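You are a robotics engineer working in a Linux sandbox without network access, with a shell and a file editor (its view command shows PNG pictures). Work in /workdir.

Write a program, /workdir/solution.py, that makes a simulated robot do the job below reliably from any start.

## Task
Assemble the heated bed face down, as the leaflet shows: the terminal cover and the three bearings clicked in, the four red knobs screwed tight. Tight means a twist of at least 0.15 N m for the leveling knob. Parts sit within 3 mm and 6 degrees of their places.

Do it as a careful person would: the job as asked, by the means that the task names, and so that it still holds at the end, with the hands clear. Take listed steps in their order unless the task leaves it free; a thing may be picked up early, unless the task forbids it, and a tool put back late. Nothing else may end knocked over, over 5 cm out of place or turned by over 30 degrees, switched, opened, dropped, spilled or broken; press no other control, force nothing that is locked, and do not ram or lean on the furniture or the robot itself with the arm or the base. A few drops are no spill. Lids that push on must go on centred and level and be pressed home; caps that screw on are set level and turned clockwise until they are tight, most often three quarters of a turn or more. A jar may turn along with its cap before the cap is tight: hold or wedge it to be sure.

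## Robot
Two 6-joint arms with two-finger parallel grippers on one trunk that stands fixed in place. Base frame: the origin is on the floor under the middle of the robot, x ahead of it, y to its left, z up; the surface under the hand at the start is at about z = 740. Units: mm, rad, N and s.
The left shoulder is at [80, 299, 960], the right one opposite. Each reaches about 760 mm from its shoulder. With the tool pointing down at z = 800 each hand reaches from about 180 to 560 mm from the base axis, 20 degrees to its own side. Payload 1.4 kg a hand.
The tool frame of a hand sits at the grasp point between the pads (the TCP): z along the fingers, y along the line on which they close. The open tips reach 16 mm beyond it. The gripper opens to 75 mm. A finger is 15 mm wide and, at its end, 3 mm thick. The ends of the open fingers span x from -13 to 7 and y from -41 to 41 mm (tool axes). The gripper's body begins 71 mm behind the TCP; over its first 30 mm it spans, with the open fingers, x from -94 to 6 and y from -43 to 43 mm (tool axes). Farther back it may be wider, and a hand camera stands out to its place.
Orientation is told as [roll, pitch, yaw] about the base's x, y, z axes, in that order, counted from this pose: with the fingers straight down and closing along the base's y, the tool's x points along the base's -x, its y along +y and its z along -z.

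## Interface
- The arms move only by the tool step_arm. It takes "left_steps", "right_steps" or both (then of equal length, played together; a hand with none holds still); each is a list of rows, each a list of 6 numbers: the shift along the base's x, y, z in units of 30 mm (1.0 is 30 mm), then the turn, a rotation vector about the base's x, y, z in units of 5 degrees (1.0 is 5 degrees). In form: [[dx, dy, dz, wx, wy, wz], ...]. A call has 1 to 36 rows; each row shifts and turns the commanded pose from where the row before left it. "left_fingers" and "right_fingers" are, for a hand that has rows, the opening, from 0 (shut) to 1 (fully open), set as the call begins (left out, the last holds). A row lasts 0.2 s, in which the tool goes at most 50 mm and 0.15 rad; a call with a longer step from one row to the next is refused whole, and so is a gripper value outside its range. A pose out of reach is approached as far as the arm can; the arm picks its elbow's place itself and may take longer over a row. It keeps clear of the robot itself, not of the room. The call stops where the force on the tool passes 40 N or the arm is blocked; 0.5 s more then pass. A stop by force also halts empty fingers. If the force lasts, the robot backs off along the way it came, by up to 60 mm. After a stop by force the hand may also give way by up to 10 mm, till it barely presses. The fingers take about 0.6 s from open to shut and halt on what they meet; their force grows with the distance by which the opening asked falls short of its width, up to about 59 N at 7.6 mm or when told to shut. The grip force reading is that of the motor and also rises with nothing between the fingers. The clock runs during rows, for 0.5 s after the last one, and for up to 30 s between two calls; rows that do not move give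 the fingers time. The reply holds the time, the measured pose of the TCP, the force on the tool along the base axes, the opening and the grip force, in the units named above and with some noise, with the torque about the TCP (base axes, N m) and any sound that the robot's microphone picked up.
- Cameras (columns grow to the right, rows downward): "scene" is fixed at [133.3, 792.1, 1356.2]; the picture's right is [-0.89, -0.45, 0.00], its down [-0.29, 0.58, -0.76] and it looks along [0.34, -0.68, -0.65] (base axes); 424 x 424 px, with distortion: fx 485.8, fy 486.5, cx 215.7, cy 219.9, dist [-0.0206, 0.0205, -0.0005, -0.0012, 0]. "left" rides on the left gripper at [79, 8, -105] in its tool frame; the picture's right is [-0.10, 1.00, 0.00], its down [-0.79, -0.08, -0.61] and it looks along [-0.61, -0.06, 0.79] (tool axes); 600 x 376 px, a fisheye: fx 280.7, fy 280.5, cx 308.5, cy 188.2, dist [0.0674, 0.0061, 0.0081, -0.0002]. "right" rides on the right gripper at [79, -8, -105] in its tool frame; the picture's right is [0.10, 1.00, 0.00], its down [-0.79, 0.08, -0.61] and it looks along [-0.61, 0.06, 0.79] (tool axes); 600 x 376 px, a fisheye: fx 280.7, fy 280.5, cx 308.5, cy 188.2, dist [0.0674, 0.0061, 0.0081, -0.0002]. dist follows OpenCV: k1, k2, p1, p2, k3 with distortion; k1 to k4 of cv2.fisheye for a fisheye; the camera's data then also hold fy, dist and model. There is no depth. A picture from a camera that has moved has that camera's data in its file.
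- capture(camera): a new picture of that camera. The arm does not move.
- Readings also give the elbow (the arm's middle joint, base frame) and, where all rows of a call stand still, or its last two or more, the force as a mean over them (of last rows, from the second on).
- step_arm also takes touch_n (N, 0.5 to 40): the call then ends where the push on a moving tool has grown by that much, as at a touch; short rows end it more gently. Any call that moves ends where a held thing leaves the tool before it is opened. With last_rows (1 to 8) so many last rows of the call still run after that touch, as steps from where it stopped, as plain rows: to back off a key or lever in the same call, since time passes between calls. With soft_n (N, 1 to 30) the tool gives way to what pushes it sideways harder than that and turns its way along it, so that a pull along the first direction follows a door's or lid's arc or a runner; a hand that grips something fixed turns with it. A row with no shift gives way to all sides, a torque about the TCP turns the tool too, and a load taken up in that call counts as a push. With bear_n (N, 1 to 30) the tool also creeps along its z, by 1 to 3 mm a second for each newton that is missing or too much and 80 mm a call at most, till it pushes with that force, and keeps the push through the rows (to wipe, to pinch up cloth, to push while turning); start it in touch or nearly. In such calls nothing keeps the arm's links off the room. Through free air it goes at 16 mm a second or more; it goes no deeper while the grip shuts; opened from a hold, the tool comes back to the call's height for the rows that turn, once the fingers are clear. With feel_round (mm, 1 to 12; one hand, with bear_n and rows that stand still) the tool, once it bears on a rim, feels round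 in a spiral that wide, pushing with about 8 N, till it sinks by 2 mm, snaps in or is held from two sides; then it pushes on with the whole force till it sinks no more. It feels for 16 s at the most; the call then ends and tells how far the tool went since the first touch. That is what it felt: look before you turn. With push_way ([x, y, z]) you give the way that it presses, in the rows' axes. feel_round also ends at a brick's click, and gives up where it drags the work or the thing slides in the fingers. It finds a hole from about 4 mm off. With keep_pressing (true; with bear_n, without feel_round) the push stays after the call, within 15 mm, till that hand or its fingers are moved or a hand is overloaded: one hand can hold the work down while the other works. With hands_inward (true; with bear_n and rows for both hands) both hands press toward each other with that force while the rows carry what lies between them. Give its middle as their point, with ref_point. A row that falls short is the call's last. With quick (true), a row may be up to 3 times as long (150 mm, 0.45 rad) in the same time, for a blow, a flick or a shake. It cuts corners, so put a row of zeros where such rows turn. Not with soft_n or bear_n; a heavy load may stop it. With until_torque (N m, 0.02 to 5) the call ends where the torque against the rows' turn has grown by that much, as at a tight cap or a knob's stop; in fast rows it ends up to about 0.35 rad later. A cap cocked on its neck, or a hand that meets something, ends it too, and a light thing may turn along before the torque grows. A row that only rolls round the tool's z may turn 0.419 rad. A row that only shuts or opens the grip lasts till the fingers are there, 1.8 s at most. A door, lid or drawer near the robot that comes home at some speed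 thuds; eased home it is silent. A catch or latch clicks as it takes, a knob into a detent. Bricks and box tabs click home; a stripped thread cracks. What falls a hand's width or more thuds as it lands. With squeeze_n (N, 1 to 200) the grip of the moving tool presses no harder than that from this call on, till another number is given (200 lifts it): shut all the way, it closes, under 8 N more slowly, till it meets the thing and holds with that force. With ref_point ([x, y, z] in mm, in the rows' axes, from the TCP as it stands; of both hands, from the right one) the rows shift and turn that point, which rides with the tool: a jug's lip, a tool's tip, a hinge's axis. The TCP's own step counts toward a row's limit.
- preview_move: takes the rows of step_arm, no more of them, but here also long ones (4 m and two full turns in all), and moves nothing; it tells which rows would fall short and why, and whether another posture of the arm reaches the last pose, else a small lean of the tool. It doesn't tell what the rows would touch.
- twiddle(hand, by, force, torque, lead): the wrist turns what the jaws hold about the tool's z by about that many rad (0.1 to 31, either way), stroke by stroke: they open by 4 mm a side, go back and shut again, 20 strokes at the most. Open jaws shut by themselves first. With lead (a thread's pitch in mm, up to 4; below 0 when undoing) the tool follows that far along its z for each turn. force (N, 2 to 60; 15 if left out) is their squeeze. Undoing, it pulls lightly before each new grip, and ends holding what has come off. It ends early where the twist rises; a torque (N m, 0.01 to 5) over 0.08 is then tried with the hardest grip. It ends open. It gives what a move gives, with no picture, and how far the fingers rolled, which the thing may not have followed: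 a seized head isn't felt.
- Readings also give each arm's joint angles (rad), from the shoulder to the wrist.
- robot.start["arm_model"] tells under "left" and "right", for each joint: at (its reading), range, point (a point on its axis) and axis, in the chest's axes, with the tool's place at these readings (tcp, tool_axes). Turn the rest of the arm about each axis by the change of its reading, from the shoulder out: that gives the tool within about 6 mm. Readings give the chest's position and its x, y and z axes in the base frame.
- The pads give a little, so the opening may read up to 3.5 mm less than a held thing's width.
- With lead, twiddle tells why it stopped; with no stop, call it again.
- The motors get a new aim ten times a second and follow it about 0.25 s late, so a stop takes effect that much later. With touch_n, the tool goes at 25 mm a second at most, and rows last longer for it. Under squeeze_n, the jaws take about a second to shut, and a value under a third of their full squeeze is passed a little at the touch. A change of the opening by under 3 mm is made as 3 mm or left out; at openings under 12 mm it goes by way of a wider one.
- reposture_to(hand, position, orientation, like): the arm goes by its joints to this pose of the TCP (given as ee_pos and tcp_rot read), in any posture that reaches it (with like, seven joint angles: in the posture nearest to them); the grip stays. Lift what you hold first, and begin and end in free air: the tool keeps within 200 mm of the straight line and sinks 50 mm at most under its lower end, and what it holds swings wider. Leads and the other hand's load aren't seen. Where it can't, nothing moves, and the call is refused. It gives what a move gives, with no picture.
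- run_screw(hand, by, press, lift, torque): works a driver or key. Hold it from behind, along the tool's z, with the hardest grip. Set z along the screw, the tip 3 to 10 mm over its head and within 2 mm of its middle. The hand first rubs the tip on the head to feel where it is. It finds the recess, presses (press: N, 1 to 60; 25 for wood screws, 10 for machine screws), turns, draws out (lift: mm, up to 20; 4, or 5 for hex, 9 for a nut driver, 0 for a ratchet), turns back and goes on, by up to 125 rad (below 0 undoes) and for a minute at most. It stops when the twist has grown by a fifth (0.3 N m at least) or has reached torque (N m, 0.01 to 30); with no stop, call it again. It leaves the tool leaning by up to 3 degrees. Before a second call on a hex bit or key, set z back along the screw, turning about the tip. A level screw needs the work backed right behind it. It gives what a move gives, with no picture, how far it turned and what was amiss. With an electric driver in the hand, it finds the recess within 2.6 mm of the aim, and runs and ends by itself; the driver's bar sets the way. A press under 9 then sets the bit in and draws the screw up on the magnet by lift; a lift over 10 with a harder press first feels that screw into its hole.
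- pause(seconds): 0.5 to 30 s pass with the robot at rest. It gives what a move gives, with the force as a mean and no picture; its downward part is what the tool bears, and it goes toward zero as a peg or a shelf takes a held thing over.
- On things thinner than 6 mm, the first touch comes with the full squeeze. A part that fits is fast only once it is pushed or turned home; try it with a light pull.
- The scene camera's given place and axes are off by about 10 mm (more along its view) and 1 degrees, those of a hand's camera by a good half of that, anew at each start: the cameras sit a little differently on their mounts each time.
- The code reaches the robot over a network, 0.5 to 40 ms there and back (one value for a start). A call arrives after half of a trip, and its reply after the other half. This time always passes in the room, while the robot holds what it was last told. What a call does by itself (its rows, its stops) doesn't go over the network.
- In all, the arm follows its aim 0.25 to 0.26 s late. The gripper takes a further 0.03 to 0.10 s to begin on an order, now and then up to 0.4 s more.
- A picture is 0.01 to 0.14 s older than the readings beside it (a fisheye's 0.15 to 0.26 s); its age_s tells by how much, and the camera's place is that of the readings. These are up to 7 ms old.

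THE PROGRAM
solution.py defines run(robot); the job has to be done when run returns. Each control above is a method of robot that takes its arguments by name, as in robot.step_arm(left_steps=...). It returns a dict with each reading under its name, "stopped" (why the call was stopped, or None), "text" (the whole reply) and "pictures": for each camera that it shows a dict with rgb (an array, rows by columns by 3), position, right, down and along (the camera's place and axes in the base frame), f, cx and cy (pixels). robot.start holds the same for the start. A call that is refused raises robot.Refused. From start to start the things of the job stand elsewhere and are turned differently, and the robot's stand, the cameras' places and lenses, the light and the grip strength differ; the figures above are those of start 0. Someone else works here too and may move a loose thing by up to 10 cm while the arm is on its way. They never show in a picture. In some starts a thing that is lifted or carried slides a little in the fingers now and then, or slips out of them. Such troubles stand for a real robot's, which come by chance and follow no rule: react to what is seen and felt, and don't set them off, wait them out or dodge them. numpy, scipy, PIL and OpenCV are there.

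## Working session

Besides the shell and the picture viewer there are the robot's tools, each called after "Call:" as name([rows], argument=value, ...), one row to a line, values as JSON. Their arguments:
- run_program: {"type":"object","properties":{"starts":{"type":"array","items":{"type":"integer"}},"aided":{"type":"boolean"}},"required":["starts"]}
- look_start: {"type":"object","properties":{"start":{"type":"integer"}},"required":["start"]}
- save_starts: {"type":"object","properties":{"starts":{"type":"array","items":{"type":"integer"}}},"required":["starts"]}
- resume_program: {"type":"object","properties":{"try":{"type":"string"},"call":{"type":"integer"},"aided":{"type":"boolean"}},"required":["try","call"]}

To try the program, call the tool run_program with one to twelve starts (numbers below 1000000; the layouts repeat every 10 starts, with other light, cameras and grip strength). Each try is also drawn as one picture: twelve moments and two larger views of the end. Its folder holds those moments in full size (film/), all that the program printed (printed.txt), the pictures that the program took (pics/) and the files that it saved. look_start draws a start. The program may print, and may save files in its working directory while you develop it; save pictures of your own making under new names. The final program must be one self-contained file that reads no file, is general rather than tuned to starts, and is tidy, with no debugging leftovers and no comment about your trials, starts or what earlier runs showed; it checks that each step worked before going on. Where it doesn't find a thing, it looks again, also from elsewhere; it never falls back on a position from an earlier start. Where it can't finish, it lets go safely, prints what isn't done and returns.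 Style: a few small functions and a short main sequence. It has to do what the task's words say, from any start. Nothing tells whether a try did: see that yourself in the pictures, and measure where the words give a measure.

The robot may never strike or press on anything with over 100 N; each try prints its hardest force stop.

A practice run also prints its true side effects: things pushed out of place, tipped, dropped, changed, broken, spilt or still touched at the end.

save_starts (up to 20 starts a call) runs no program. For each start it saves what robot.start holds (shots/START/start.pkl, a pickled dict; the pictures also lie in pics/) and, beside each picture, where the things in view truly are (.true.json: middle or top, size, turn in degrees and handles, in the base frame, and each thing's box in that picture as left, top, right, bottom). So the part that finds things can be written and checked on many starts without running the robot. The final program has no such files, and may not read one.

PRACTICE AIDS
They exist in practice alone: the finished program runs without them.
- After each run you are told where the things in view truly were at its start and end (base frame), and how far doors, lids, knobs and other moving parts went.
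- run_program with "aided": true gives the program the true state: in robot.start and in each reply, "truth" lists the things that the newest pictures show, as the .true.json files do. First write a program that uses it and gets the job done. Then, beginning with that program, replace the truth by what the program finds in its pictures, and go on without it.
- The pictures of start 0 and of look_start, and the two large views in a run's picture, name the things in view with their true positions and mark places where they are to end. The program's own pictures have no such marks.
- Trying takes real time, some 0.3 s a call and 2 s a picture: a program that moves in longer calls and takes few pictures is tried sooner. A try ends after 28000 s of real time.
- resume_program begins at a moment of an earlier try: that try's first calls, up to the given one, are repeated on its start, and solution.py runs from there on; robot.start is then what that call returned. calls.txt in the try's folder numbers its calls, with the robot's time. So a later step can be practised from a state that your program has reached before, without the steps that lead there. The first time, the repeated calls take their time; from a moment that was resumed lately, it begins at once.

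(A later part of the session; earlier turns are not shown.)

```bash
cd /workdir && cat p5_bench.py p6_plan.py
```

```text
# ---------------------------------------------------------------- the bench

# seats: where the parts go, on the bed. symmetry: in how many turns a part fits. widths: across its y and x.
# grip: where the pads go. entry: how far over its seat it first meets the bed. deep: how much lower it is
# surely on. play: how far off it may be.
Kind = namedtuple("Kind", "seats symmetry widths grip entry deep play")
KINDS = {"cover": Kind([(*TERMINAL, BED_TOP)], 2, (21.6, 31.6), (0, 0, 9), 10, 6, 0.6),
         "spacer": Kind([(*at, BED_TOP) for at in SCREWS], 24, (16, 16), (0, 0, 10), 42, 6, 1.0),
         "carriage": Kind([(0, 0, 22)], 1, (13.7, 34), (0, 0, 17), 24, 6, 0.7),
         "bearing": Kind([(*at, 27) for at in HOLDERS], 2, (15, 45), (0, 0, 8.5), 4, 2.7, 0.7),
         "knob": Kind([(*at, 29) for at in SCREWS], 24, (35, 35), (0, 0, 9), 17, 5, 0.5),
         "bed": Kind([], 1, (14, 24), (*TERMINAL, 10.5), 0, 0, 0)}


def holders_outline(eye):
    """The lime parts of the carriage as it sits on the bed."""
    return [(cluster([box + KINDS["carriage"].seats[0] for box in LIME], eye), "lime")]


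def locate(view, kind, guess, doubt):
    """Measure a thing that stands about doubt from a guess, at the height of the guess."""
    yaws = (-10, 0, 10) if kind == "knob" else (0,)
    place, share = best_fit(view, OUTLINES[kind], guess, yaws, (doubt, doubt, 0.5, 0.003, 0.003, 0.1), doubt + 2)
    dev("locate", view, kind, guess, place, share)  # DEV
    if share < 0.45:
        raise Trouble("the %s is not where it should be" % kind)
    return place


class Bench:
    """The two arms, and what is known of where things lie."""

    def __init__(self, robot):
        self.arms = [Arm(robot, name) for name in ("left", "right")]
        self.bed, self.loose, self.mounted, self.tight = None, [], [], []
        self.table = self.clutter = np.zeros(GRID.shape[:2], bool)

    def make_room(self, worker=None):
        """Take all arms but this one out of the way."""
        for arm in self.arms:
            park = frame((270, 420 * arm.side, 930)) @ DOWN
            if arm is not worker and norm(gap(arm.tool(), park)[:3]) > 30:
                arm.travel(park)

    def things(self):
        return [("bed", self.bed)] + [(kind, self.bed @ seat) for kind, seat in self.mounted] + self.loose

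    def heights(self, without):
        """How high things stand over each cell of the table."""
        return np.maximum(relief([thing for thing in self.things() if thing[1] is not without]), 16 * self.clutter)

    def take_stock(self, shift=0):
        """Look over the whole table for the bed, the loose parts and whatever else stands about."""
        views = []
        for arm in self.arms:
            self.make_room(arm)
            views += survey(arm, shift)
        beds = [found for view in views for found in sight_bed(view)]
        if beds:
            bed = upright(max(beds, key=lambda found: found[1])[0])
            self.bed = bed @ spin(2, np.round(heading(inv(bed) @ self.bed) / np.pi * 2) * np.pi / 2)
        self.loose = []
        for view in views:
            for kind, place in self.things():
                view.hide(place, SHAPES[kind])
        for kind, facts in KINDS.items():
            wanted = len(facts.seats) - sum(other == kind for other, _ in self.mounted)
            self.loose += [(kind, place) for place in gather(views, kind)[:wanted]] if wanted > 0 else []
        self.table = self.table | spanned(np.vstack([corners_of(*thing) for thing in self.things()]))
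        other = ~np.any([bare_wood(view) for view in views], axis=0) & (distance_from(relief(self.things()) > 0) > 20)
        other &= GRID[..., 0] > GRID[self.table][:, 0].min()
        self.clutter = cv2.morphologyEx(other.astype(np.uint8), cv2.MORPH_OPEN, np.ones((3, 3))) > 0
        dev("stock", self)  # DEV

    def look(self, arm, doubt=5):
        """Take a picture and place the bed by it; with a bearing in hand, by the holders."""
        view = View(arm)
        by_holders = arm.load is not None and arm.load.kind == "bearing"
        if arm.load is not None:
            check_load(view)
            view.hide(view.tool @ arm.load.hold, SHAPES[arm.load.kind])
        plain = copy.copy(view)
        for kind, seat in self.mounted:
            if kind == "bearing" or not by_holders:
                view.hide(self.bed @ seat, SHAPES[kind])
        bed, share = fit(view, holders_outline if by_holders else bed_outline, upright(self.bed),
                         (doubt, doubt, 0.8, 0.003, 0.003, 0.03), doubt + 2)
        dev("look", view, by_holders, self.bed, bed, share)  # DEV
        if share < 0.4:
            raise Trouble("the bed is not where it should be")
        self.bed = bed
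        return plain
# ---------------------------------------------------------------- choosing grips

PAD, TIP = np.array([-0.5, 0, 9]), np.array([3, 0, 14])      # where the fingers grip, and where they press
TURNS, TILTS = np.arange(24) * 15 * DEG, np.arange(-12, 47, 3.6) * DEG
FINGER_POINTS = np.array([(x, y, z) for z, outer, back in ((14, 3, -3), (4, 5, -11), (-6, 7, -13), (-16, 9, -16),
                                                           (-29, 15, -24), (-42, 22, -34), (-62, 24, -45))
                          for x in (back, 6) for y in (0, outer)], float)
CAMERA_POINTS = np.array([(85, 0, -113) + 25 * np.array([np.cos(a) * np.cos(b), np.sin(b), np.sin(a) * np.cos(b)])
                          for a in (0, 0.8, 1.6) for b in (-0.9, 0, 0.9)])
Move = namedtuple("Move", "cost arm kind place grip width goal")


def hand(point, yaw, tilt, at=PAD):
    """The tool with its pads at the point, the fingers pointing tilt from the vertical toward yaw."""
    return frame(point) @ spin(2, yaw) @ spin(1, -tilt) @ DOWN @ frame(-at)


def grips(kind):
    """Tool frames in a part's frame, by turn and tilt."""
    return np.array([[hand(np.add(KINDS[kind].grip, (0, 0, 2.5 * abs(np.sin(tilt)))), turn, tilt)
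                      for tilt in TILTS] for turn in TURNS])


def grip_width(kind, turn):
    return KINDS[kind].widths[turn // 6 % 2]


def askew(kind, every):
    """Infinite for the turns at which the fingers would not lie flat on the part."""
    return np.where((np.arange(24) % every == 0) | (KINDS[kind].symmetry == 24), 0, np.inf)[:, None]


def crowding(tools, points, heights):
    """A cost for points of the hand that come near things; infinite where they would touch."""
    points = np.swapaxes(tools[..., :3, :3] @ points.T + tools[..., :3, 3:], -1, -2)
    near, touch = ((points[..., 2] < TABLE + 1 + cv2.dilate(heights, np.ones((size, size)))[cells(points)]).any(-1)
                   for size in (5, 2))
    return np.where(touch, np.inf, 2.0 * near)


def effort(arms, kind, places, heights):
    """How awkward each grip is at these places, by place, arm, turn and tilt."""
    tools = np.array(places)[:, None, None] @ grips(kind)
    cost = crowding(tools, CAMERA_POINTS, heights) + (TILTS / 0.7) ** 2
    return np.stack([cost + np.maximum(arm.strain(tools), arm.strain(lifted(tools, 80))) for arm in arms], 1)


def effort_to_take(arms, kind, place, heights):
    """As effort, with the room that the open fingers need."""
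    cost = effort(arms, kind, [place], heights)[0] + askew(kind, 6)
    for turn, tools in enumerate(place @ grips(kind)):
        finger = FINGER_POINTS + (0, grip_width(kind, turn) / 2 + 8, 0)
        cost[:, turn] += crowding(tools, np.vstack([finger, finger * (1, -1, 1)]), heights)
    return cost


def cheapest(costs):
    return (costs.min(), *np.unravel_index(costs.argmin(), costs.shape))


def plan(bench, kind, place, seat, avoid=None):
    """The best first move toward a seat: straight there, or to a free spot for a better grip.

    With avoid (a mask of cells), the part is only to be moved clear of these.
    """
    heights = bench.heights(place)
    taking = effort_to_take(bench.arms, kind, place, heights)
    setting = effort(bench.arms, kind, [seat], heights * (avoid is None))[0] + ((TILTS - 0.08) / 0.27) ** 2
    period = 24 // KINDS[kind].symmetry
    setting = np.stack([np.roll(setting, -turn, 1) for turn in range(0, 24, period)])
    setting += askew(kind, 12 if kind == "bearing" else 6)
    cost, variant, arm, turn, tilt = cheapest(taking + setting + (0 if avoid is None else np.inf))
    best = (cost, arm, turn, tilt, seat @ spin(2, TURNS[variant * period]))
    room = distance_from((heights > 0) | (False if avoid is None else avoid))
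    radius = norm(corners_of(kind, np.eye(4))[:, :2], axis=1).max()
    free = bench.table & (room > radius + (8 if kind == "carriage" else 28)) & (GRID[..., 0] < 600)
    for spot in GRID[::6, ::6][free[::6, ::6]] if cost > 5 else []:
        resting = effort(bench.arms, kind, [frame(spot)], heights)[0]
        resting = np.stack([np.roll(resting, -turn, 1) for turn in range(24)])
        onward = (resting + setting.min(0)).min((1, 2, 3), keepdims=True) + 3 + norm(spot - place[:3, 3]) / 300
        cost, yaw, arm, turn, tilt = cheapest(taking + resting + onward)
        best = min(best, (cost, arm, turn, tilt, level(*spot[:2], TURNS[yaw])), key=lambda option: option[0])
    cost, arm, turn, tilt, goal = best
    return Move(cost, bench.arms[arm], kind, place, grips(kind)[turn, tilt], grip_width(kind, turn), goal)


def berth(bench):
    """A place for the bed at which each arm reaches the screws on its side, and the cells on the way there."""
    skew = (heading(bench.bed) + np.pi / 4) % (np.pi / 2) - np.pi / 4
    here, borne = corners_of("bed", bench.bed), [(*at, 0) for at in (*10 * CORNERS, TERMINAL)]
    beside, fixed, best = distance_from(spanned(here)) < 5, distance_from(bench.clutter), (np.inf,)
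    parts = [(distance_from(relief([part]) > 0), 4 if part[0] == "carriage" else 0.4) for part in bench.loose]
    for x, y in itertools.product(range(390, 470, 6), range(-60, 61, 6)):
        goal = level(x, y, heading(bench.bed) - np.clip(skew, -0.4, 0.4))
        screws = apply(goal, KINDS["knob"].seats)
        reach = np.hypot(screws[:, 0] - 60, 300 - abs(screws[:, 1])).max()
        way = spanned(np.vstack([here, corners_of("bed", goal)])) & ~beside
        cost = (max(reach - 500, 0) / 5 + max(20 - fixed[way].min(initial=99), 0) + abs(y) / 40
                + norm(gap(bench.bed, goal)[:2]) / 80 + 30 * (~bench.table[cells(apply(goal, borne))]).sum()
                + sum(toll for distance, toll in parts if distance[way].min(initial=99) < 14))
        best = min(best, (cost, goal, way), key=lambda option: option[0])
    return best[1:]
```

```bash
cd /workdir && cat p7_hands.py p8_knobs.py
```

```text
# ---------------------------------------------------------------- handling

STIFFNESS = np.array([80, 80, 80, 10, 10, 10]) * 1e3       # N mm for a radian
SEARCH = [(0, 0), (-1, 0), (1, 0), (-2, 0), (2, 0), (0, 1), (0, -1), (-1, 1), (1, -1), (1, 1), (-1, -1)]
Load = namedtuple("Load", "kind hold width origin")


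def swing_down(arm, point):
    """Which way the point goes, for each mm that it sinks, when only the shoulder gives."""
    way = jacobian(arm.base, arm.joints, point)[:3, 1]
    return way / -way[2]


def dab(arm, depth, force=4):
    """Sink by the shoulder alone, to that depth or until it presses; returns how far it sank."""
    top = arm.tool()[2, 3]
    lever = -jacobian(arm.base, arm.joints, arm.tool()[:3, 3])[2, 1]
    limit, step = FRICTION[1] + force * lever / STIFFNESS[1], 0.036
    while top - arm.tool()[2, 3] < depth and arm.aim[1] - arm.joints[1] < limit:
        if arm.play(np.linspace(arm.aim, arm.aim + np.eye(6)[1] * step, 4)[1:]):
            break
        step = 0.014
    return top - arm.tool()[2, 3]


def touch(arm, tool, point):
    """Come down gently on whatever lies under a tool frame; returns how far beyond it the tool went."""
    above = frame(-4 * swing_down(arm, apply(tool, point))) @ tool
    arm.line(above, 8)
    arm.settle(above, point, 1.0, rise=0.5)
    dab(arm, 16, 3)
    return (tool - arm.tool())[2, 3]


def press(arm, joints, force):
    """Push straight down with the fingertips, each joint wound up for its share."""
    lever = jacobian(arm.base, joints, apply(chain(arm.base, joints)[-1], TIP))[2]
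    arm.play(np.linspace(arm.aim, joints - force * lever / STIFFNESS, 4)[1:])


def check_load(view):
    """Make sure that the part is still in the fingers, just as it was taken."""
    load = view.arm.load
    expected = view.tool @ load.hold
    found, share = fit(view, OUTLINES[load.kind], expected, (1.5, 1.5, 1.5, 0.04, 0.04, 0.04), 4)
    shift = norm(view.pixels(corners_of(load.kind, found)) - view.pixels(corners_of(load.kind, expected)), axis=1).mean()
    dev("load", view, expected, found, share, shift)  # DEV
    if view.width < load.width - 4.5:
        raise Trouble("the %s slipped out of the fingers" % load.kind)


def pick(bench, move):
    """Take a part as planned; returns the move's goal, turned to suit how a round part was met."""
    arm, kind, is_round = move.arm, move.kind, KINDS[move.kind].symmetry == 24
    dev("move", bench, move)  # DEV
    bench.make_room(arm)
    arm.travel(lifted(move.place @ move.grip, 35), move.width + 16)
    found = locate(View(arm), kind, move.place, 6)
    tool = level(*found[:2, 3], heading(move.place if is_round else found)) @ move.grip
    arm.line(tool, 8)
    arm.settle(tool, PAD, 1.0)
    arm.grip(move.width - 6)
    if abs(arm.width - move.width + 1) > 3:
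        raise Trouble("the grip missed the %s" % kind)
    view = View(arm)
    found = locate(view, kind, upright(found), 3)
    arm.load = Load(kind, inv(view.tool) @ found, move.width, found)
    bench.loose = [part for part in bench.loose if part[1] is not move.place]
    return move.goal @ spin(2, heading(inv(move.place) @ found) * is_round)


def carry(arm, tool):
    arm.travel(tool, height=110 if arm.load.kind == "carriage" else 85)


def release(arm):
    """Open the fingers and draw them up."""
    arm.relax()
    arm.grip(arm.load.width + 10)
    arm.load = None
    arm.line(lifted(arm.tool(), 30), 8)


def put_down(bench, arm, goal):
    """Set the part in hand on the table."""
    kind, tool = arm.load.kind, goal @ inv(arm.load.hold)
    carry(arm, lifted(tool, 20))
    touch(arm, tool, PAD)
    place = upright(arm.tool() @ arm.load.hold)
    release(arm)
    bench.loose.append((kind, upright(locate(View(arm), kind, place, 6))))


def line_up(bench, arm, door, shift):
    """Hold the part just so that, on sinking, it meets the bed at the door; returns its height over that."""
    hold, facts = arm.load.hold, KINDS[arm.load.kind]
    for _ in range(3):
        target = frame(shift) @ bench.bed @ door
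        way = swing_down(arm, target[:3, 3])
        arm.settle(frame(-2.5 * way) @ target @ inv(hold), hold[:3, 3], 0.6 * facts.play,
                   lever=60 if arm.load.kind == "carriage" else 20, rise=0.45)
        bench.look(arm)
        miss = gap(frame(shift) @ bench.bed @ door, arm.tool() @ hold)
        dev("miss", miss, way)  # DEV
        if norm(miss[:3] + way * miss[2]) < 0.65 * facts.play and miss[2] > 0.3:
            break
    return miss[2]


def insert(bench, arm, seat, offsets):
    """Bring the part in hand down to its seat, feeling for the way in at one offset after another."""
    hold, facts = arm.load.hold, KINDS[arm.load.kind]
    door = lifted(seat, facts.entry)
    tool = bench.bed @ door @ inv(hold)
    ahead = -tool[:3, 0] * (1, 1, 0) / norm(tool[:2, 0])
    high = lifted(tool, max(TABLE + 85 - tool[2, 3], 14))
    back = frame(-40 * ahead) @ high
    carry(arm, back if np.isfinite(arm.strain(back)) else high)
    bench.look(arm, 8)
    arm.travel(lifted(bench.bed @ door, 14) @ inv(hold))
    bench.look(arm)
    arm.line(lifted(bench.bed @ door, 5) @ inv(hold), 5)
    for along, across in itertools.islice(offsets, 7):
        height = line_up(bench, arm, door, 1.3 * facts.play * (along * ahead + across * np.cross((0, 0, 1), ahead)))
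        depth = dab(arm, height + facts.deep + 1) - height
        dev("dab", arm, along, across, depth)  # DEV
        if depth > facts.deep:
            break
        arm.relax()
        arm.nudge(-np.eye(6)[1] * 0.008)
    else:
        raise Trouble("the %s did not go on" % arm.load.kind)
    if facts.entry > 10:
        arm.line(lifted(bench.bed @ seat, 2) @ inv(hold), 4, free=False)
    dab(arm, 10, 3)
    dev("seated", arm, gap(bench.bed @ seat, arm.tool() @ hold))  # DEV
    if gap(bench.bed @ seat, arm.tool() @ hold)[2] > 8:
        raise Trouble("the %s did not go down to its seat" % arm.load.kind)


def click(arm, kind, place, snaps):
    """Press on a part's top with the fingertips until it is heard to snap in; returns whether it did."""
    top = apply(place, (0, 0, SHAPES[kind][0][:, 2].max()))
    tool = frame(top - apply(arm.tool(), TIP)) @ arm.tool()
    arm.grip(5)
    touch(arm, tool, TIP)
    joints = arm.joints
    for force in range(8, 37, 4):
        if arm.snaps == snaps:
            press(arm, joints, force)
            dev("press", arm, force, tool)  # DEV
    arm.relax()
    arm.line(lifted(tool, 22), 8)
    return arm.snaps > snaps
# ---------------------------------------------------------------- tightening
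# A knob is turned by the wrist alone, in strokes, while the other hand holds the bed down.

ROLL, LEAD, TIGHT = 1.83, 0.7, 0.36          # TIGHT is a reading in N m, of which about 0.1 is friction


def hold_down(bench, arm):
    """Press on the middle of the bed's edge on this arm's side."""
    def tool():
        spots = apply(bench.bed, [(*TERMINAL, 17.5), (0, -79, BED_TOP), (79, 0, BED_TOP), (-79, 0, BED_TOP)])
        spot = max(spots, key=lambda point: point[1] * arm.side)
        return hand(spot, arm.azimuth(spot), 38 * DEG, TIP)

    bench.make_room(arm)
    arm.travel(lifted(tool(), 50), 0)
    bench.look(arm, 8)
    if abs(touch(arm, tool(), TIP)) > 7:
        raise Trouble("the bed could not be held down")
    press(arm, arm.joints, 12)


def wrist_path(arm, joints, centre, rolls):
    """Joint angles that keep the pads over the centre while the hand rolls."""
    joints, path = np.array(joints), []
    for joints[5] in rolls:
        for _ in range(3):
            pad = apply(arm.tool(joints, 0), PAD)
            joints[3:5] += np.linalg.solve(jacobian(arm.base, joints, pad)[:2, 3:5], (centre - pad)[:2])
        path.append(joints.copy())
    return path


def stroke(arm, centre, roll, **options):
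    rolls = np.linspace(arm.joints[5], roll, int(abs(roll - arm.joints[5]) / 0.125) + 2)
    return arm.follow(wrist_path(arm, arm.joints, centre, rolls[1:]), **options)


def stroke_start(arm, centre):
    """The tool frame in which a stroke begins; the wrist then stands right over the knob."""
    joints = arm.solve(hand(centre, arm.azimuth(centre), 10.4 * DEG))
    return arm.tool(wrist_path(arm, joints, centre, [ROLL])[0], 0)


def try_tight(arm, centre):
    """Turn on in small steps with a hard grip, as long as the knob resists; returns whether it is tight."""
    arm.grip(0)
    twists = []
    for joints in wrist_path(arm, arm.joints, centre, np.arange(arm.joints[5] - 0.14, -ROLL, -0.14)):
        arm.play([joints] * 3)
        twists.append(arm.reply[arm.name + "_torque"][2])
        dev("twist", arm)  # DEV
        if len(twists) > 1 and min(twists[-2:]) >= TIGHT:
            return True
    return False


def tighten(bench, arm, at):
    """Run a knob down its screw, stroke by stroke, until it is tight."""
    centre, turns = apply(upright(bench.bed), (*at[:2], 37.5)), 0
    arm.travel(lifted(stroke_start(arm, centre), 30), 46)
    for _ in range(20):
        knob = locate(View(arm), "knob", lifted(level(*centre[:2]), max(at[2] - LEAD * turns, 25)), 4)
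        centre[:2] = knob[:2, 3]
        tool = stroke_start(arm, centre)
        if norm(gap(arm.tool(), tool)[:3]) > 8:
            arm.line(tool, 6)
        arm.settle(tool, PAD, 2.0, lever=20)
        arm.grip(33)
        if arm.width < 33.6:
            raise Trouble("the grip missed the knob")
        stopped = stroke(arm, centre, -ROLL, until_torque=0.2)
        dev("stroke", bench, arm, centre, turns, stopped)  # DEV
        tight = (stopped or turns > 6.5) and try_tight(arm, centre)
        turns += (ROLL - arm.joints[5]) / (2 * np.pi)
        arm.relax()
        arm.grip(46)
        if tight:
            arm.line(lifted(arm.tool(), 30), 8)
            bench.tight.append(at)
            return
        stroke(arm, centre, ROLL)
    raise Trouble("a knob did not come tight")


def tighten_side(bench, arm):
    """Tighten the two knobs on an arm's side."""
    seats = sorted(KINDS["knob"].seats, key=lambda at: -arm.side * apply(bench.bed, at)[1])[:2]
    other = bench.arms[arm is bench.arms[0]]
    hold_down(bench, other)
    for at in seats:
        if at not in bench.tight:
            tighten(bench, arm, at)
    other.relax()
    other.line(lifted(other.tool(), 40), 8)
    let_go(bench)
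```

```bash
cd /workdir && cat p9_main.py harness.py devlog.py solution.py last.sh jl.py
```

```text
# ---------------------------------------------------------------- the job

def get_bearings(bench):
    """Calibrate both arms against the bed, and find the parts."""
    for arm in bench.arms:
        bench.make_room(arm)
        bench.bed = calibrate(arm, bench.bed)
    bench.take_stock()


def clear_way(bench):
    """Move the parts aside that lie between the bed and its berth; returns the berth."""
    for attempt in range(4):
        goal, way = berth(bench)
        zone = spanned(np.vstack([corners_of("bed", bench.bed), corners_of("bed", goal)]))
        parts = [part for part in bench.loose if distance_from(relief([part]) > 0)[way].min(initial=99) < 14]
        if not parts:
            return goal
        for kind, place in parts:
            move = plan(bench, kind, place, goal @ frame(KINDS[kind].seats[0]), zone)
            if np.isfinite(move.cost):
                put_down(bench, move.arm, pick(bench, move))
        bench.take_stock(attempt % 3)
    raise Trouble("the way for the bed could not be cleared")


def bring_bed_near(bench):
    """Slide the bed, by its terminal, to where the arms reach all four screws."""
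    goal = clear_way(bench)
    if norm(gap(bench.bed, goal) * (1, 1, 0, 0, 0, 100)) < 10:
        return
    heights = bench.heights(bench.bed)
    cost, index, turn, tilt = cheapest(effort_to_take(bench.arms, "bed", bench.bed, heights)
                                       + effort(bench.arms, "bed", [goal], heights)[0])
    if not np.isfinite(cost):
        raise Trouble("the bed is out of reach")
    arm = bench.arms[index]
    pick(bench, Move(cost, arm, "bed", upright(bench.bed), grips("bed")[turn, tilt], grip_width("bed", turn), goal))
    try:
        arm.line(lifted(arm.tool(), 1.5), free=False)
        arm.line(lifted(goal, 1.5) @ inv(arm.load.hold), 6, free=False)
    finally:
        bench.bed = upright(arm.tool() @ arm.load.hold)
        release(arm)
    bench.look(arm, 8)
    if norm(gap(bench.bed, goal)[:2]) > 15:
        raise Trouble("the bed did not come along")


def fetch(bench, kind, at):
    """Take the handiest part of a kind with a grip that suits the seat; returns the arm and the part's seat."""
    for _ in range(4):
        seat = bench.bed @ frame(at)
        moves = [plan(bench, kind, place, seat) for other, place in bench.loose if other == kind]
        if not moves:
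            raise Trouble("no %s was found" % kind)
        move = min(moves, key=lambda option: option.cost)
        if not np.isfinite(move.cost):
            raise Trouble("the %s is out of reach" % kind)
        goal = pick(bench, move)
        if norm(gap(goal, seat)[:3]) < 1:
            return move.arm, inv(bench.bed) @ goal
        put_down(bench, move.arm, goal)
    raise Trouble("no good grip on the %s was found" % kind)


def mount(bench, kind, at, offsets):
    """Put a part on its seat, click it in if it is that kind, and see that it is there."""
    arm, seat = fetch(bench, kind, at)
    snaps, load = arm.snaps, arm.load
    insert(bench, arm, seat, offsets)
    release(arm)
    view = bench.look(arm)
    if kind in ("cover", "bearing"):
        dev("placed", view, kind, bench.bed @ seat)  # DEV
        if not click(arm, kind, bench.bed @ seat, snaps):
            arm.grip(load.width + 16)
            arm.line(bench.bed @ seat @ inv(load.hold), 6)
            arm.grip(load.width - 6)
            arm.load = load
            raise Trouble("the %s did not click in" % kind)
    elif norm(gap(bench.bed @ seat, locate(view, kind, bench.bed @ seat, 2))[:3]) > 3:
        raise Trouble("the %s is not on its seat" % kind)
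    bench.mounted.append((kind, seat))


def mount_all(bench, kind):
    middle = np.mean([place[:3, 3] for other, place in bench.loose if other == kind] or [bench.bed[:3, 3]], axis=0)
    for at in sorted(KINDS[kind].seats, key=lambda at: -norm(apply(bench.bed, at) - middle)):
        retry(bench, mount, kind, at, itertools.cycle(SEARCH))


def let_go(bench):
    """Put back what a hand still holds, and take both arms out of the way."""
    for arm in bench.arms:
        arm.relax()
        try:
            if arm.load is not None and arm.width > arm.load.width - 4.5:
                put_down(bench, arm, arm.load.origin)
        except Trouble as trouble:
            print("While letting go:", trouble)
        if arm.width < 70:
            arm.grip(arm.width + 10)
        arm.load = None
    bench.make_room()


def retry(bench, job, *details):
    """Do a job; after any trouble, let go, look round anew and try again."""
    for attempt in range(6):
        try:
            if attempt:
                let_go(bench)
                bench.take_stock((attempt - 1) % 3)
            return job(bench, *details)
        except Trouble as trouble:
            print("Trouble:", trouble)
            dev("trouble", bench, trouble)  # DEV
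    raise Trouble("six tries failed")


STEPS = [("finding the bed and the parts", get_bearings),
         ("bringing the bed within reach", lambda bench: retry(bench, bring_bed_near)),
         ("clicking in the terminal cover", lambda bench: mount_all(bench, "cover")),
         ("putting on the spacers", lambda bench: mount_all(bench, "spacer")),
         ("putting on the carriage", lambda bench: mount_all(bench, "carriage")),
         ("clicking in the bearings", lambda bench: mount_all(bench, "bearing")),
         ("putting on the knobs", lambda bench: mount_all(bench, "knob")),
         ("tightening the left knobs", lambda bench: retry(bench, tighten_side, bench.arms[0])),
         ("tightening the right knobs", lambda bench: retry(bench, tighten_side, bench.arms[1]))]


def run(robot):
    bench = Bench(robot)
    for number, (_, step) in enumerate(STEPS):
        try:
            step(bench)
        except (Trouble, robot.Refused) as trouble:
            print("Stopped (%s). Not done: %s." % (trouble, "; ".join(name for name, _ in STEPS[number:])))
            break
    else:
        print("The heated bed is assembled.")
    let_go(bench)
import pickle,sys,glob,numpy as np,types,time,traceback
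sys.path.insert(0,'/workdir')
np.set_printoptions(precision=3,suppress=True,linewidth=170)
def build():
    return '\n\n'.join(open(f).read() for f in sorted(glob.glob('/workdir/p[0-9]_*.py')))
def load():
    m=types.ModuleType('sol');sys.modules['sol']=m;src=build();open('/workdir/sol.py','w').write(src);exec(compile(src,'/workdir/sol.py','exec'),m.__dict__);return m
class Proxy:
    def __init__(s,robot): s._r=robot;s.start=robot.start;s.Refused=robot.Refused;s.log=[('start',{},robot.start)];s.truth=robot.start.get('truth')
    def __getattr__(s,n):
        if n.startswith('_'): raise AttributeError(n)
        f=getattr(s._r,n)
        def g(**kw):
            r=f(**kw);s.truth=r.get('truth',s.truth);q={k:v for k,v in r.items() if k!='text' or n!='capture'}
            if 'pictures' in q: q['pictures']={c:{k:v for k,v in p.items() if k!='rgb'} for c,p in q['pictures'].items()}
            s.log.append((n,kw,q));return r
        return g
    def save(s): pickle.dump(s.log,open('log.pkl','wb'))
    def __getstate__(s): return {}
def drive(fn,robot):
    p=Proxy(robot);old=sys.stdout;sys.stdout=open('o.txt','w',buffering=1)
    try: fn(p)
    except BaseException: traceback.print_exc(file=sys.stdout)
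    finally: sys.stdout=old;p.save()
    print(''.join(open('o.txt').readlines()[-3:])[-400:])
"""DEV hooks: logging, overlays, checkpoints"""
import pickle,time,os,json,numpy as np,cv2
import sol as S
from sol import *
import dbg
from dbg import overlay,NAMES
from PIL import Image
R=[None];BASE=[0];T0=time.time();ABORT=[99];NT=[0]
def call(): return BASE[0]+len(R[0].log)-1
def f6(g): return np.array2string((g*np.repeat([1,57.3],3)).round(1),separator=',').replace(' ','')
def pic(view,items,tag):
    im=overlay(view,items,sc=2,mask=True);os.makedirs('o',exist_ok=True);Image.fromarray(im).save('o/%04d_%s.jpg'%(call(),tag),quality=85)
def tr(kind,near=None):
    L=[t for t in (R[0].truth or []) if t['name']==NAMES[kind]]
    if not L: return ''
    t=min(L,key=lambda t:norm(np.array(t['centre'])-near));return 'T%s y%d t%d'%([int(x) for x in t['centre']],t['yaw'],t['tilt'])
def st(a):
    r=a.reply;n=a.name
    return 'F%s T%s w%.1f/%d dq%s %s %s'%(np.round(r.get(n+'_mean force',r[n+'_wrist_force'])).astype(int).tolist(),r[n+'_torque'][2],a.width,r[n+'_finger_force'],((a.aim-a.joints)*1000).round().astype(int).tolist(),r['stopped'] or '',r.get('heard') or '')
def P(*a): print(call(),*a)
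def dev(tag,*a):
    if tag=='locate':
        v,kind,g,p,s=a;P(' locate',kind,f6(gap(g,p)),'%.2f'%s,'w%.1f'%v.width,tr(kind,p[:3,3]+(0,0,7)));pic(v,[(OUTLINES[kind],p)],'loc_'+kind)
    elif tag=='stock':
        b=a[0];P('stock bed',b.bed[:2,3].round(),round(heading(b.bed)/DEG),' '.join('%s%s'%(k[:2],p[:2,3].round().astype(int).tolist()) for k,p in b.loose).replace(', ',','))
    elif tag=='look':
        v,h,b0,b,s=a;P('  look',f6(gap(upright(b0),b)),'%.2f'%s);l=v.arm.load
        pic(v,[(holders_outline if h else bed_outline,b)]+([(OUTLINES[l.kind],v.tool@l.hold)] if l else []),'look')
    elif tag=='load':
        v,e,f,s,sh=a;P('  load',f6(gap(e,f)),'%.2f shift %.1f w%.1f'%(s,sh,v.width))
    elif tag=='move':
        b,m=a;t=m.place@m.grip;P('MOVE',m.kind,m.arm.name,'cost %.1f tilt %.0f roll %.0f w%.0f'%(m.cost,np.arccos(-t[2,2])/DEG,m.arm.solve(t)[5]/DEG,m.width),m.place[:2,3].round(),'->',m.goal[:3,3].round(),'t %.0f real %.0f'%(m.arm.reply['t'],time.time()-T0))
    elif tag=='miss':
        m,w=a;P('  miss',(m[:3]+w*m[2])[:2].round(2),'h %.1f'%m[2],f6(m).split(',',3)[3])
    elif tag=='dab':
        arm,x,y,d=a;P(' DAB',x,y,'%.1f'%d,st(arm))
    elif tag=='seated':
        P(' seated',f6(a[1]),st(a[0]))
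    elif tag=='placed':
        v,kind,g=a;p,s=fit(v,OUTLINES[kind],g,(2,2,.5,.003,.003,.03),4);P(' placed',f6(np.r_[(inv(g)@p)[:3,3],0,0,0]),'%.2f'%s,tr(kind,g[:3,3]));pic(v,[(OUTLINES[kind],p)],'placed')
    elif tag=='press':
        arm,f,t=a;P('  press',f,gap(t,arm.tool())[:3].round(1),st(arm))
    elif tag=='twist':
        P('   twist q5 %.2f'%a[0].joints[5],st(a[0]))
    elif tag=='stroke':
        b,arm,c,turns,stopped=a;o=b.arms[arm is b.arms[0]]
        P(' stroke %.2f'%turns,(apply(arm.tool(),PAD)-c).round(1),'q5 %.2f'%arm.joints[5],st(arm),stopped or '','| other',np.round(arm.reply[o.name+'_wrist_force']))
    elif tag=='trouble':
        NT[0]+=1;P('TROUBLE',a[1])
        if NT[0]>=ABORT[0]: raise SystemExit('abort')
    else: P(tag,*a)
S.dev=dev
def save(bench,k):
    pickle.dump((bench,k,call()),open('step%d.pkl'%k,'wb'));P('== step',k,'t %.0f real %.0f'%(max(a.reply['t'] for a in bench.arms),time.time()-T0))
def begin(robot,path=None,abort=3):
    R[0]=robot;ABORT[0]=abort
    if path is None: return Bench(robot),0
    bench,k,BASE[0]=pickle.load(open('/workdir/runs/'+path,'rb'))
    for a in bench.arms: a.robot=robot
    return bench,k
def steps(bench,first,last=99):
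    try:
        for k in range(first,min(last,len(STEPS))):
            STEPS[k][1](bench);save(bench,k+1)
        let_go(bench);print('DONE')
    finally: print('\n\n')
import sys
sys.path.insert(0,'/workdir')
import os
os.environ['OMP_NUM_THREADS']='1'
import harness
S=harness.load()
from devlog import *
def main(robot):
    bench,k=begin(robot,abort=2)
    steps(bench,k,3)
def run(robot): harness.drive(main,robot)
#!/bin/bash
# print o.txt of the newest run folders
n=$(ls /workdir/runs | tail -1 | cut -d_ -f1)
for d in /workdir/runs/${n}_*; do echo "== $d"; cat $d/o.txt | cut -c1-${1:-220}; done
# per-call commanded and measured joint changes:  jl.py run hand first last
import sys
from rep import *
run,h,f,l=sys.argv[1],sys.argv[2],int(sys.argv[3]),int(sys.argv[4]);base=int(sys.argv[5]) if len(sys.argv)>5 else 0
L=pickle.load(open(f'runs/{run}/log.pkl','rb'));r=Fake();r.start=pickle.load(open('runs/050_start30/log.pkl','rb'))[0][2];a=Arm(r,h);q=None
for i,(n,kw,rep) in enumerate(L,base):
    if h+'_ee_pos' not in rep: continue
    j=a.read_joints(rep)
    if f<=i<=l and (h+'_steps' in kw or kw.get('hand')==h):
        s=''
        if h+'_steps' in kw:
            R=np.array(kw[h+'_steps'])*np.repeat([30,5*DEG],3);J=jacobian(a.base,q,chain(a.base,q)[-1][:3,3]);C=np.cumsum(np.linalg.solve(J,R.T).T,0)*1000
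            s='n%d pulse%s end%s'%(len(R),C[0].round().astype(int).tolist(),C[-1].round().astype(int).tolist())
        print(i,n[:4],s.replace(', ',','),'went',((j-q)*1000).round(1).tolist(),'F',np.round(rep[h+'_wrist_force']).astype(int).tolist(),rep['stopped'] or '')
    q=j
```

```bash
cd /workdir && cat p2_vision.py
```

```text
# ---------------------------------------------------------------- pictures

FINGER = np.array([(5, 0, 16), (5, 3.5, 16), (-3, 0, 16), (-13, 0, 0), (7, 8, -15), (7, 22, -42),
                   (7, 24, -62), (7, 0, -62), (-60, 0, -62)], float)
TIPS = np.array([(4.1, -40.45, 16), (4.1, 40.45, 16)])
WOOD = np.array([195, 155, 107])
TINTS = {"dull": (-1, 0, 1), "rough": (-1, 0, 1), "line": (0, 0, 1), "red": (1, -1.3, 0),
         "brass": (0, 1, 0), "dark": (0, -1, 0), "teal": (-1, 1, 0), "lime": (-0.5, 1, -0.5)}


class View:
    """A picture of a hand camera, with the arm's state when it was taken."""

    def __init__(self, arm):
        picture = arm.robot.capture(camera=arm.name)["pictures"][arm.name]
        self.raw = np.ascontiguousarray(picture["rgb"], np.uint8)
        self.focal = np.array([picture["f"], picture["fy"]])
        self.centre, self.dist = np.array([picture["cx"], picture["cy"]]), picture["dist"]
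        self.arm, self.joints, self.way, self.width = arm, arm.joints, arm.way, arm.width
        self.refresh()
        red, green, blue = self.raw[::4, ::4].reshape(-1, 3).T.astype(float)
        wood = (red > 110) & (red < 250) & (green > 0.68 * red) & (green < 0.95 * red) & (blue < 0.8 * green)
        if wood.mean() > 0.05:
            arm.balance = np.float32(WOOD / np.median([red[wood], green[wood], blue[wood]], axis=1))
        self.balance = arm.balance

    @property
    def rgb(self):
        return self.raw * self.balance

    def refresh(self):
        """Place the camera by the arm's calibration, and mark what the gripper hides."""
        self.tool = self.arm.tool(self.joints, self.way)
        self.camera = self.tool @ self.arm.eye()
        hidden = np.zeros(self.raw.shape[:2], np.uint8)
        for side in (-1, 1):
            finger = (FINGER + (0, self.width / 2, 0)) * (1, side, 1)
            corners = self.project(apply(inv(self.arm.eye()), finger))
            cv2.fillConvexPoly(hidden, cv2.convexHull(corners.round().astype(np.int32)), 255)
        hidden[int(corners[6, 1]) + 8:, 100:520] = 255
        self.hidden = cv2.dilate(hidden, np.ones((7, 7), np.uint8))
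        self.hidden[[0, 1, 2, -3, -2, -1]] = self.hidden[:, [0, 1, 2, -3, -2, -1]] = 255

    def hide(self, place, bodies):
        """Mark what these convex bodies cover."""
        seen, covered = inv(self.camera) @ place, np.zeros_like(self.hidden)
        for corners in bodies:
            start, end = silhouette(corners, inv(seen)[:3, 3]).transpose(1, 0, 2)
            rim = self.project(apply(seen, np.linspace(start, end, 6, axis=1).reshape(-1, 3)))
            cv2.fillPoly(covered, [rim.round().astype(np.int32)], 255)
        self.hidden = self.hidden | cv2.dilate(covered, np.ones((9, 9), np.uint8))

    def bend(self, angle):
        return angle * np.polyval([*self.dist[::-1], 1], angle ** 2)

    def project(self, points):
        """Pixels of points in the camera's frame."""
        radius = norm(points[..., :2], axis=-1, keepdims=True) + 1e-9
        return self.focal * points[..., :2] / radius * self.bend(np.arctan2(radius, points[..., 2:])) + self.centre

    def pixels(self, points):
        return self.project(apply(inv(self.camera), points))

    def on_plane(self, pixels, height):
        """Where the lines of sight through these pixels cross a level plane."""
        flat = (np.asarray(pixels, float) - self.centre) / self.focal
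        radius = norm(flat, axis=-1, keepdims=True) + 1e-9
        angles = np.linspace(0, 1.4, 500)
        angle = np.interp(radius, self.bend(angles), angles)
        rays = np.concatenate([flat / radius * np.sin(angle), np.cos(angle)], -1) @ self.camera[:3, :3].T
        return self.camera[:3, 3] + rays * (height - self.camera[2, 3]) / np.minimum(rays[..., 2:], -1e-3)

    def colours(self, pixels):
        return sample(self.raw, pixels) * self.balance

    def free(self, pixels):
        return sample(self.hidden, pixels) == 0


def sample(image, pixels):
    spots = np.asarray(pixels, np.float32).reshape(-1, 2)
    padded = np.resize(spots, (len(spots) // 512 + 1, 512, 2))
    values = cv2.remap(image, padded, None, cv2.INTER_LINEAR, borderMode=cv2.BORDER_REPLICATE)
    return values.reshape(-1, *image.shape[2:])[:len(spots)].reshape(*np.shape(pixels)[:-1], *image.shape[2:])


def is_wood(rgb):
    red, green, blue = np.moveaxis(rgb, -1, 0)
    return (red > 75) & (red - blue > 0.27 * red) & (green > 0.64 * red) & (green < 0.95 * red)


def fingertips(views):
    """Pixels of the two open fingertips: the places that are dark in all these views."""
    red, tips = np.sort([view.rgb[120:205, :, 0] for view in views], axis=0)[-2], []
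    for column in (228, 382):
        window = red[:, column - 28:column + 28]
        dark = np.percentile(window, 3)
        cover = np.clip((200 - window) / (200 - dark) * 1.6 - 0.3, 0, 1)
        width = cover.sum(1)
        row = len(width) - int(np.argmax(width[::-1] <= 3))
        if not 5 < row < 75:
            return None
        below = cover[row + 1:row + 4].sum(0)
        tips.append((column - 28 + below @ np.arange(56) / below.sum(),
                     120 + row - (width[row] - 3) / (width[row] - width[row - 1])))
    return np.array(tips)


# ---------------------------------------------------------------- outlines
# An outline is a list of (segments, tint). Seen from the camera, each segment has
# the side that is stronger in that tint on its left; a "line" is a thin white line.

def ring(radius, height, count=24, at=(0, 0)):
    angles = np.arange(count) * 2 * np.pi / count
    return np.c_[at[0] + radius * np.cos(angles), at[1] + radius * np.sin(angles), np.full(count, height)]


def cylinder(radius, low, high, count=24, at=(0, 0)):
    return np.vstack([ring(radius, low, count, at), ring(radius, high, count, at)])


def block(length, width, low, high, at=(0, 0)):
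    return np.array(list(itertools.product((at[0] - length / 2, at[0] + length / 2),
                                           (at[1] - width / 2, at[1] + width / 2), (low, high))), float)


def loop(corners):
    return np.stack([corners, np.roll(corners, -1, 0)], 1)


def silhouette(corners, eye):
    """The rim of a convex body."""
    along = corners.mean(0) - eye
    right = np.cross(along, (0.3, 0.1, 1))
    axes = np.array([right / norm(right), np.cross(right, along) / norm(right) / norm(along)])
    flat = (corners - eye) @ axes.T / ((corners - eye) @ along)[:, None]
    return loop(corners[ConvexHull(flat).vertices])


def plate(corners, thickness, eye):
    """The rim of a flat plate: its lower edge where its side is in view, else its upper edge."""
    segments = loop(np.c_[corners, np.full(len(corners), thickness)])
    outward = np.cross(segments[:, 1] - segments[:, 0], (0, 0, 1))
    segments[((eye - segments[:, 0]) * outward).sum(1) > 0, :, 2] = 0
    return segments


def cluster(boxes, eye):
    """The rim of a body made of upright boxes."""
    rims = np.vstack([silhouette(box, eye) for box in boxes])
    cuts = np.linspace(rims[:, 0], rims[:, 1], 5, axis=1)
    pieces = np.stack([cuts[:, :-1], cuts[:, 1:]], 2).reshape(-1, 2, 3)
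    outward = np.cross(pieces.mean(1) - eye, pieces[:, 1] - pieces[:, 0])
    rays = (pieces.mean(1) - eye + 0.6 * outward / norm(outward, axis=1, keepdims=True))[:, None]
    low, high = (np.min(boxes, 1) - eye) / rays, (np.max(boxes, 1) - eye) / rays
    return pieces[(np.minimum(low, high).max(2) > np.maximum(low, high).min(2)).all(1)]


def edge_points(view, seen, segments, spacing):
    """Points along segments, and their pixels and outward normals; seen is the thing in the camera."""
    ends = view.project(apply(seen, segments))
    reach = np.r_[0, np.cumsum(np.minimum(norm(ends[:, 1] - ends[:, 0], axis=1), 300) + 1e-6)]
    place = np.interp(np.arange(spacing / 2, reach[-1], spacing), reach, np.arange(len(reach)))
    start, run = segments[place.astype(int), 0], np.diff(segments, axis=1)[place.astype(int), 0]
    points = start + run * (place % 1)[:, None]
    pixels = view.project(apply(seen, points))
    ahead = view.project(apply(seen, points + run * 0.01)) - pixels
    return points, pixels, ahead[:, ::-1] * (-1, 1) / (norm(ahead, axis=1, keepdims=True) + 1e-12)


def find_edges(view, pixels, normals, tint, reach):
    """How far along its normal each edge lies, and how strong it is."""
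    steps = np.arange(-reach - 2, reach + 2.01, 0.5)
    spots = pixels[:, None] + steps[:, None] * normals[:, None]
    across = normals[:, None, ::-1] * (1, -1)
    profile = sum(view.colours(spots + k * across) for k in (-1, 0, 1)) @ TINTS[tint] / 3
    if tint == "line":
        strength = 2 * (profile[:, 3:-3] - np.maximum(profile[:, :-6], profile[:, 6:]))
    else:
        strength = profile[:, 1:-5] - profile[:, 5:-1]
    strength = strength * view.free(spots[:, 3:-3])
    steps, rows = steps[3:-3], np.arange(len(pixels))
    best = np.argmax((strength * (1 - 0.3 * (steps / (reach + 0.5)) ** 2))[:, 1:-1], 1) + 1
    before, peak, after = (strength[rows, best + k] for k in (-1, 0, 1))
    fine = np.clip(0.5 * (before - after) / np.minimum(before - 2 * peak + after, -1e-6), -1, 1)
    return steps[best] + 0.5 * fine, peak * ((before != 0) & (after != 0))


def fit(view, outline, guess, spread, reach):
    """Fit an outline to a picture, from a guess that is good to spread (in the thing's own axes).

    Returns the thing's frame and the share of its visible outline that was found.
    """
    start, shift, share = inv(view.camera) @ guess, np.zeros(6), 0
    spread, probe = np.array(spread, float), np.repeat([0.1, 0.001], 3)
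    reaches = [reach * 0.7 ** k for k in range(12) if reach * 0.7 ** k > 2.2] + [2, 2, 2]
    for reach in np.ceil(reaches):
        seen, found, visible = start @ frame(shift[:3], shift[3:]), [], 0
        for segments, tint in outline(inv(seen)[:3, 3]):
            if not len(segments) or tint == ("rough" if reach < 3 else "line"):
                continue
            points, pixels, normals = edge_points(view, seen, segments, 2 if reach < 4 else 4)
            free = view.free(pixels)
            if free.any():
                offset, strength = find_edges(view, pixels[free], normals[free], tint, reach)
                found.append(np.c_[points[free], pixels[free] + offset[:, None] * normals[free],
                                   normals[free]][strength > 16])
                visible += free.sum()
        found = np.vstack(found + [np.zeros((0, 7))])
        if len(found) < 8:
            return guess, 0

        def misses(x):
            pixels = view.project(apply(start @ frame(x[:3], x[3:]), found[:, :3]))
            return ((pixels - found[:, 3:5]) * found[:, 5:]).sum(1)

        for scale in (reach / 2, reach / 3, reach / 5):
            miss = misses(shift)
            jac = np.array([misses(shift + step) - miss for step in np.diag(probe)]).T / probe
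            weight = 1 / (1 + (miss / scale) ** 2) / max(reach / 2, 1) ** 2
            shift -= np.linalg.solve(jac.T * weight @ jac + np.diag(spread ** -2.0),
                                     jac.T * weight @ miss + shift / spread ** 2)
        share = (abs(misses(shift)) < 0.9).sum() / max(visible, 20)
    return guess @ frame(shift[:3], shift[3:]), share
```

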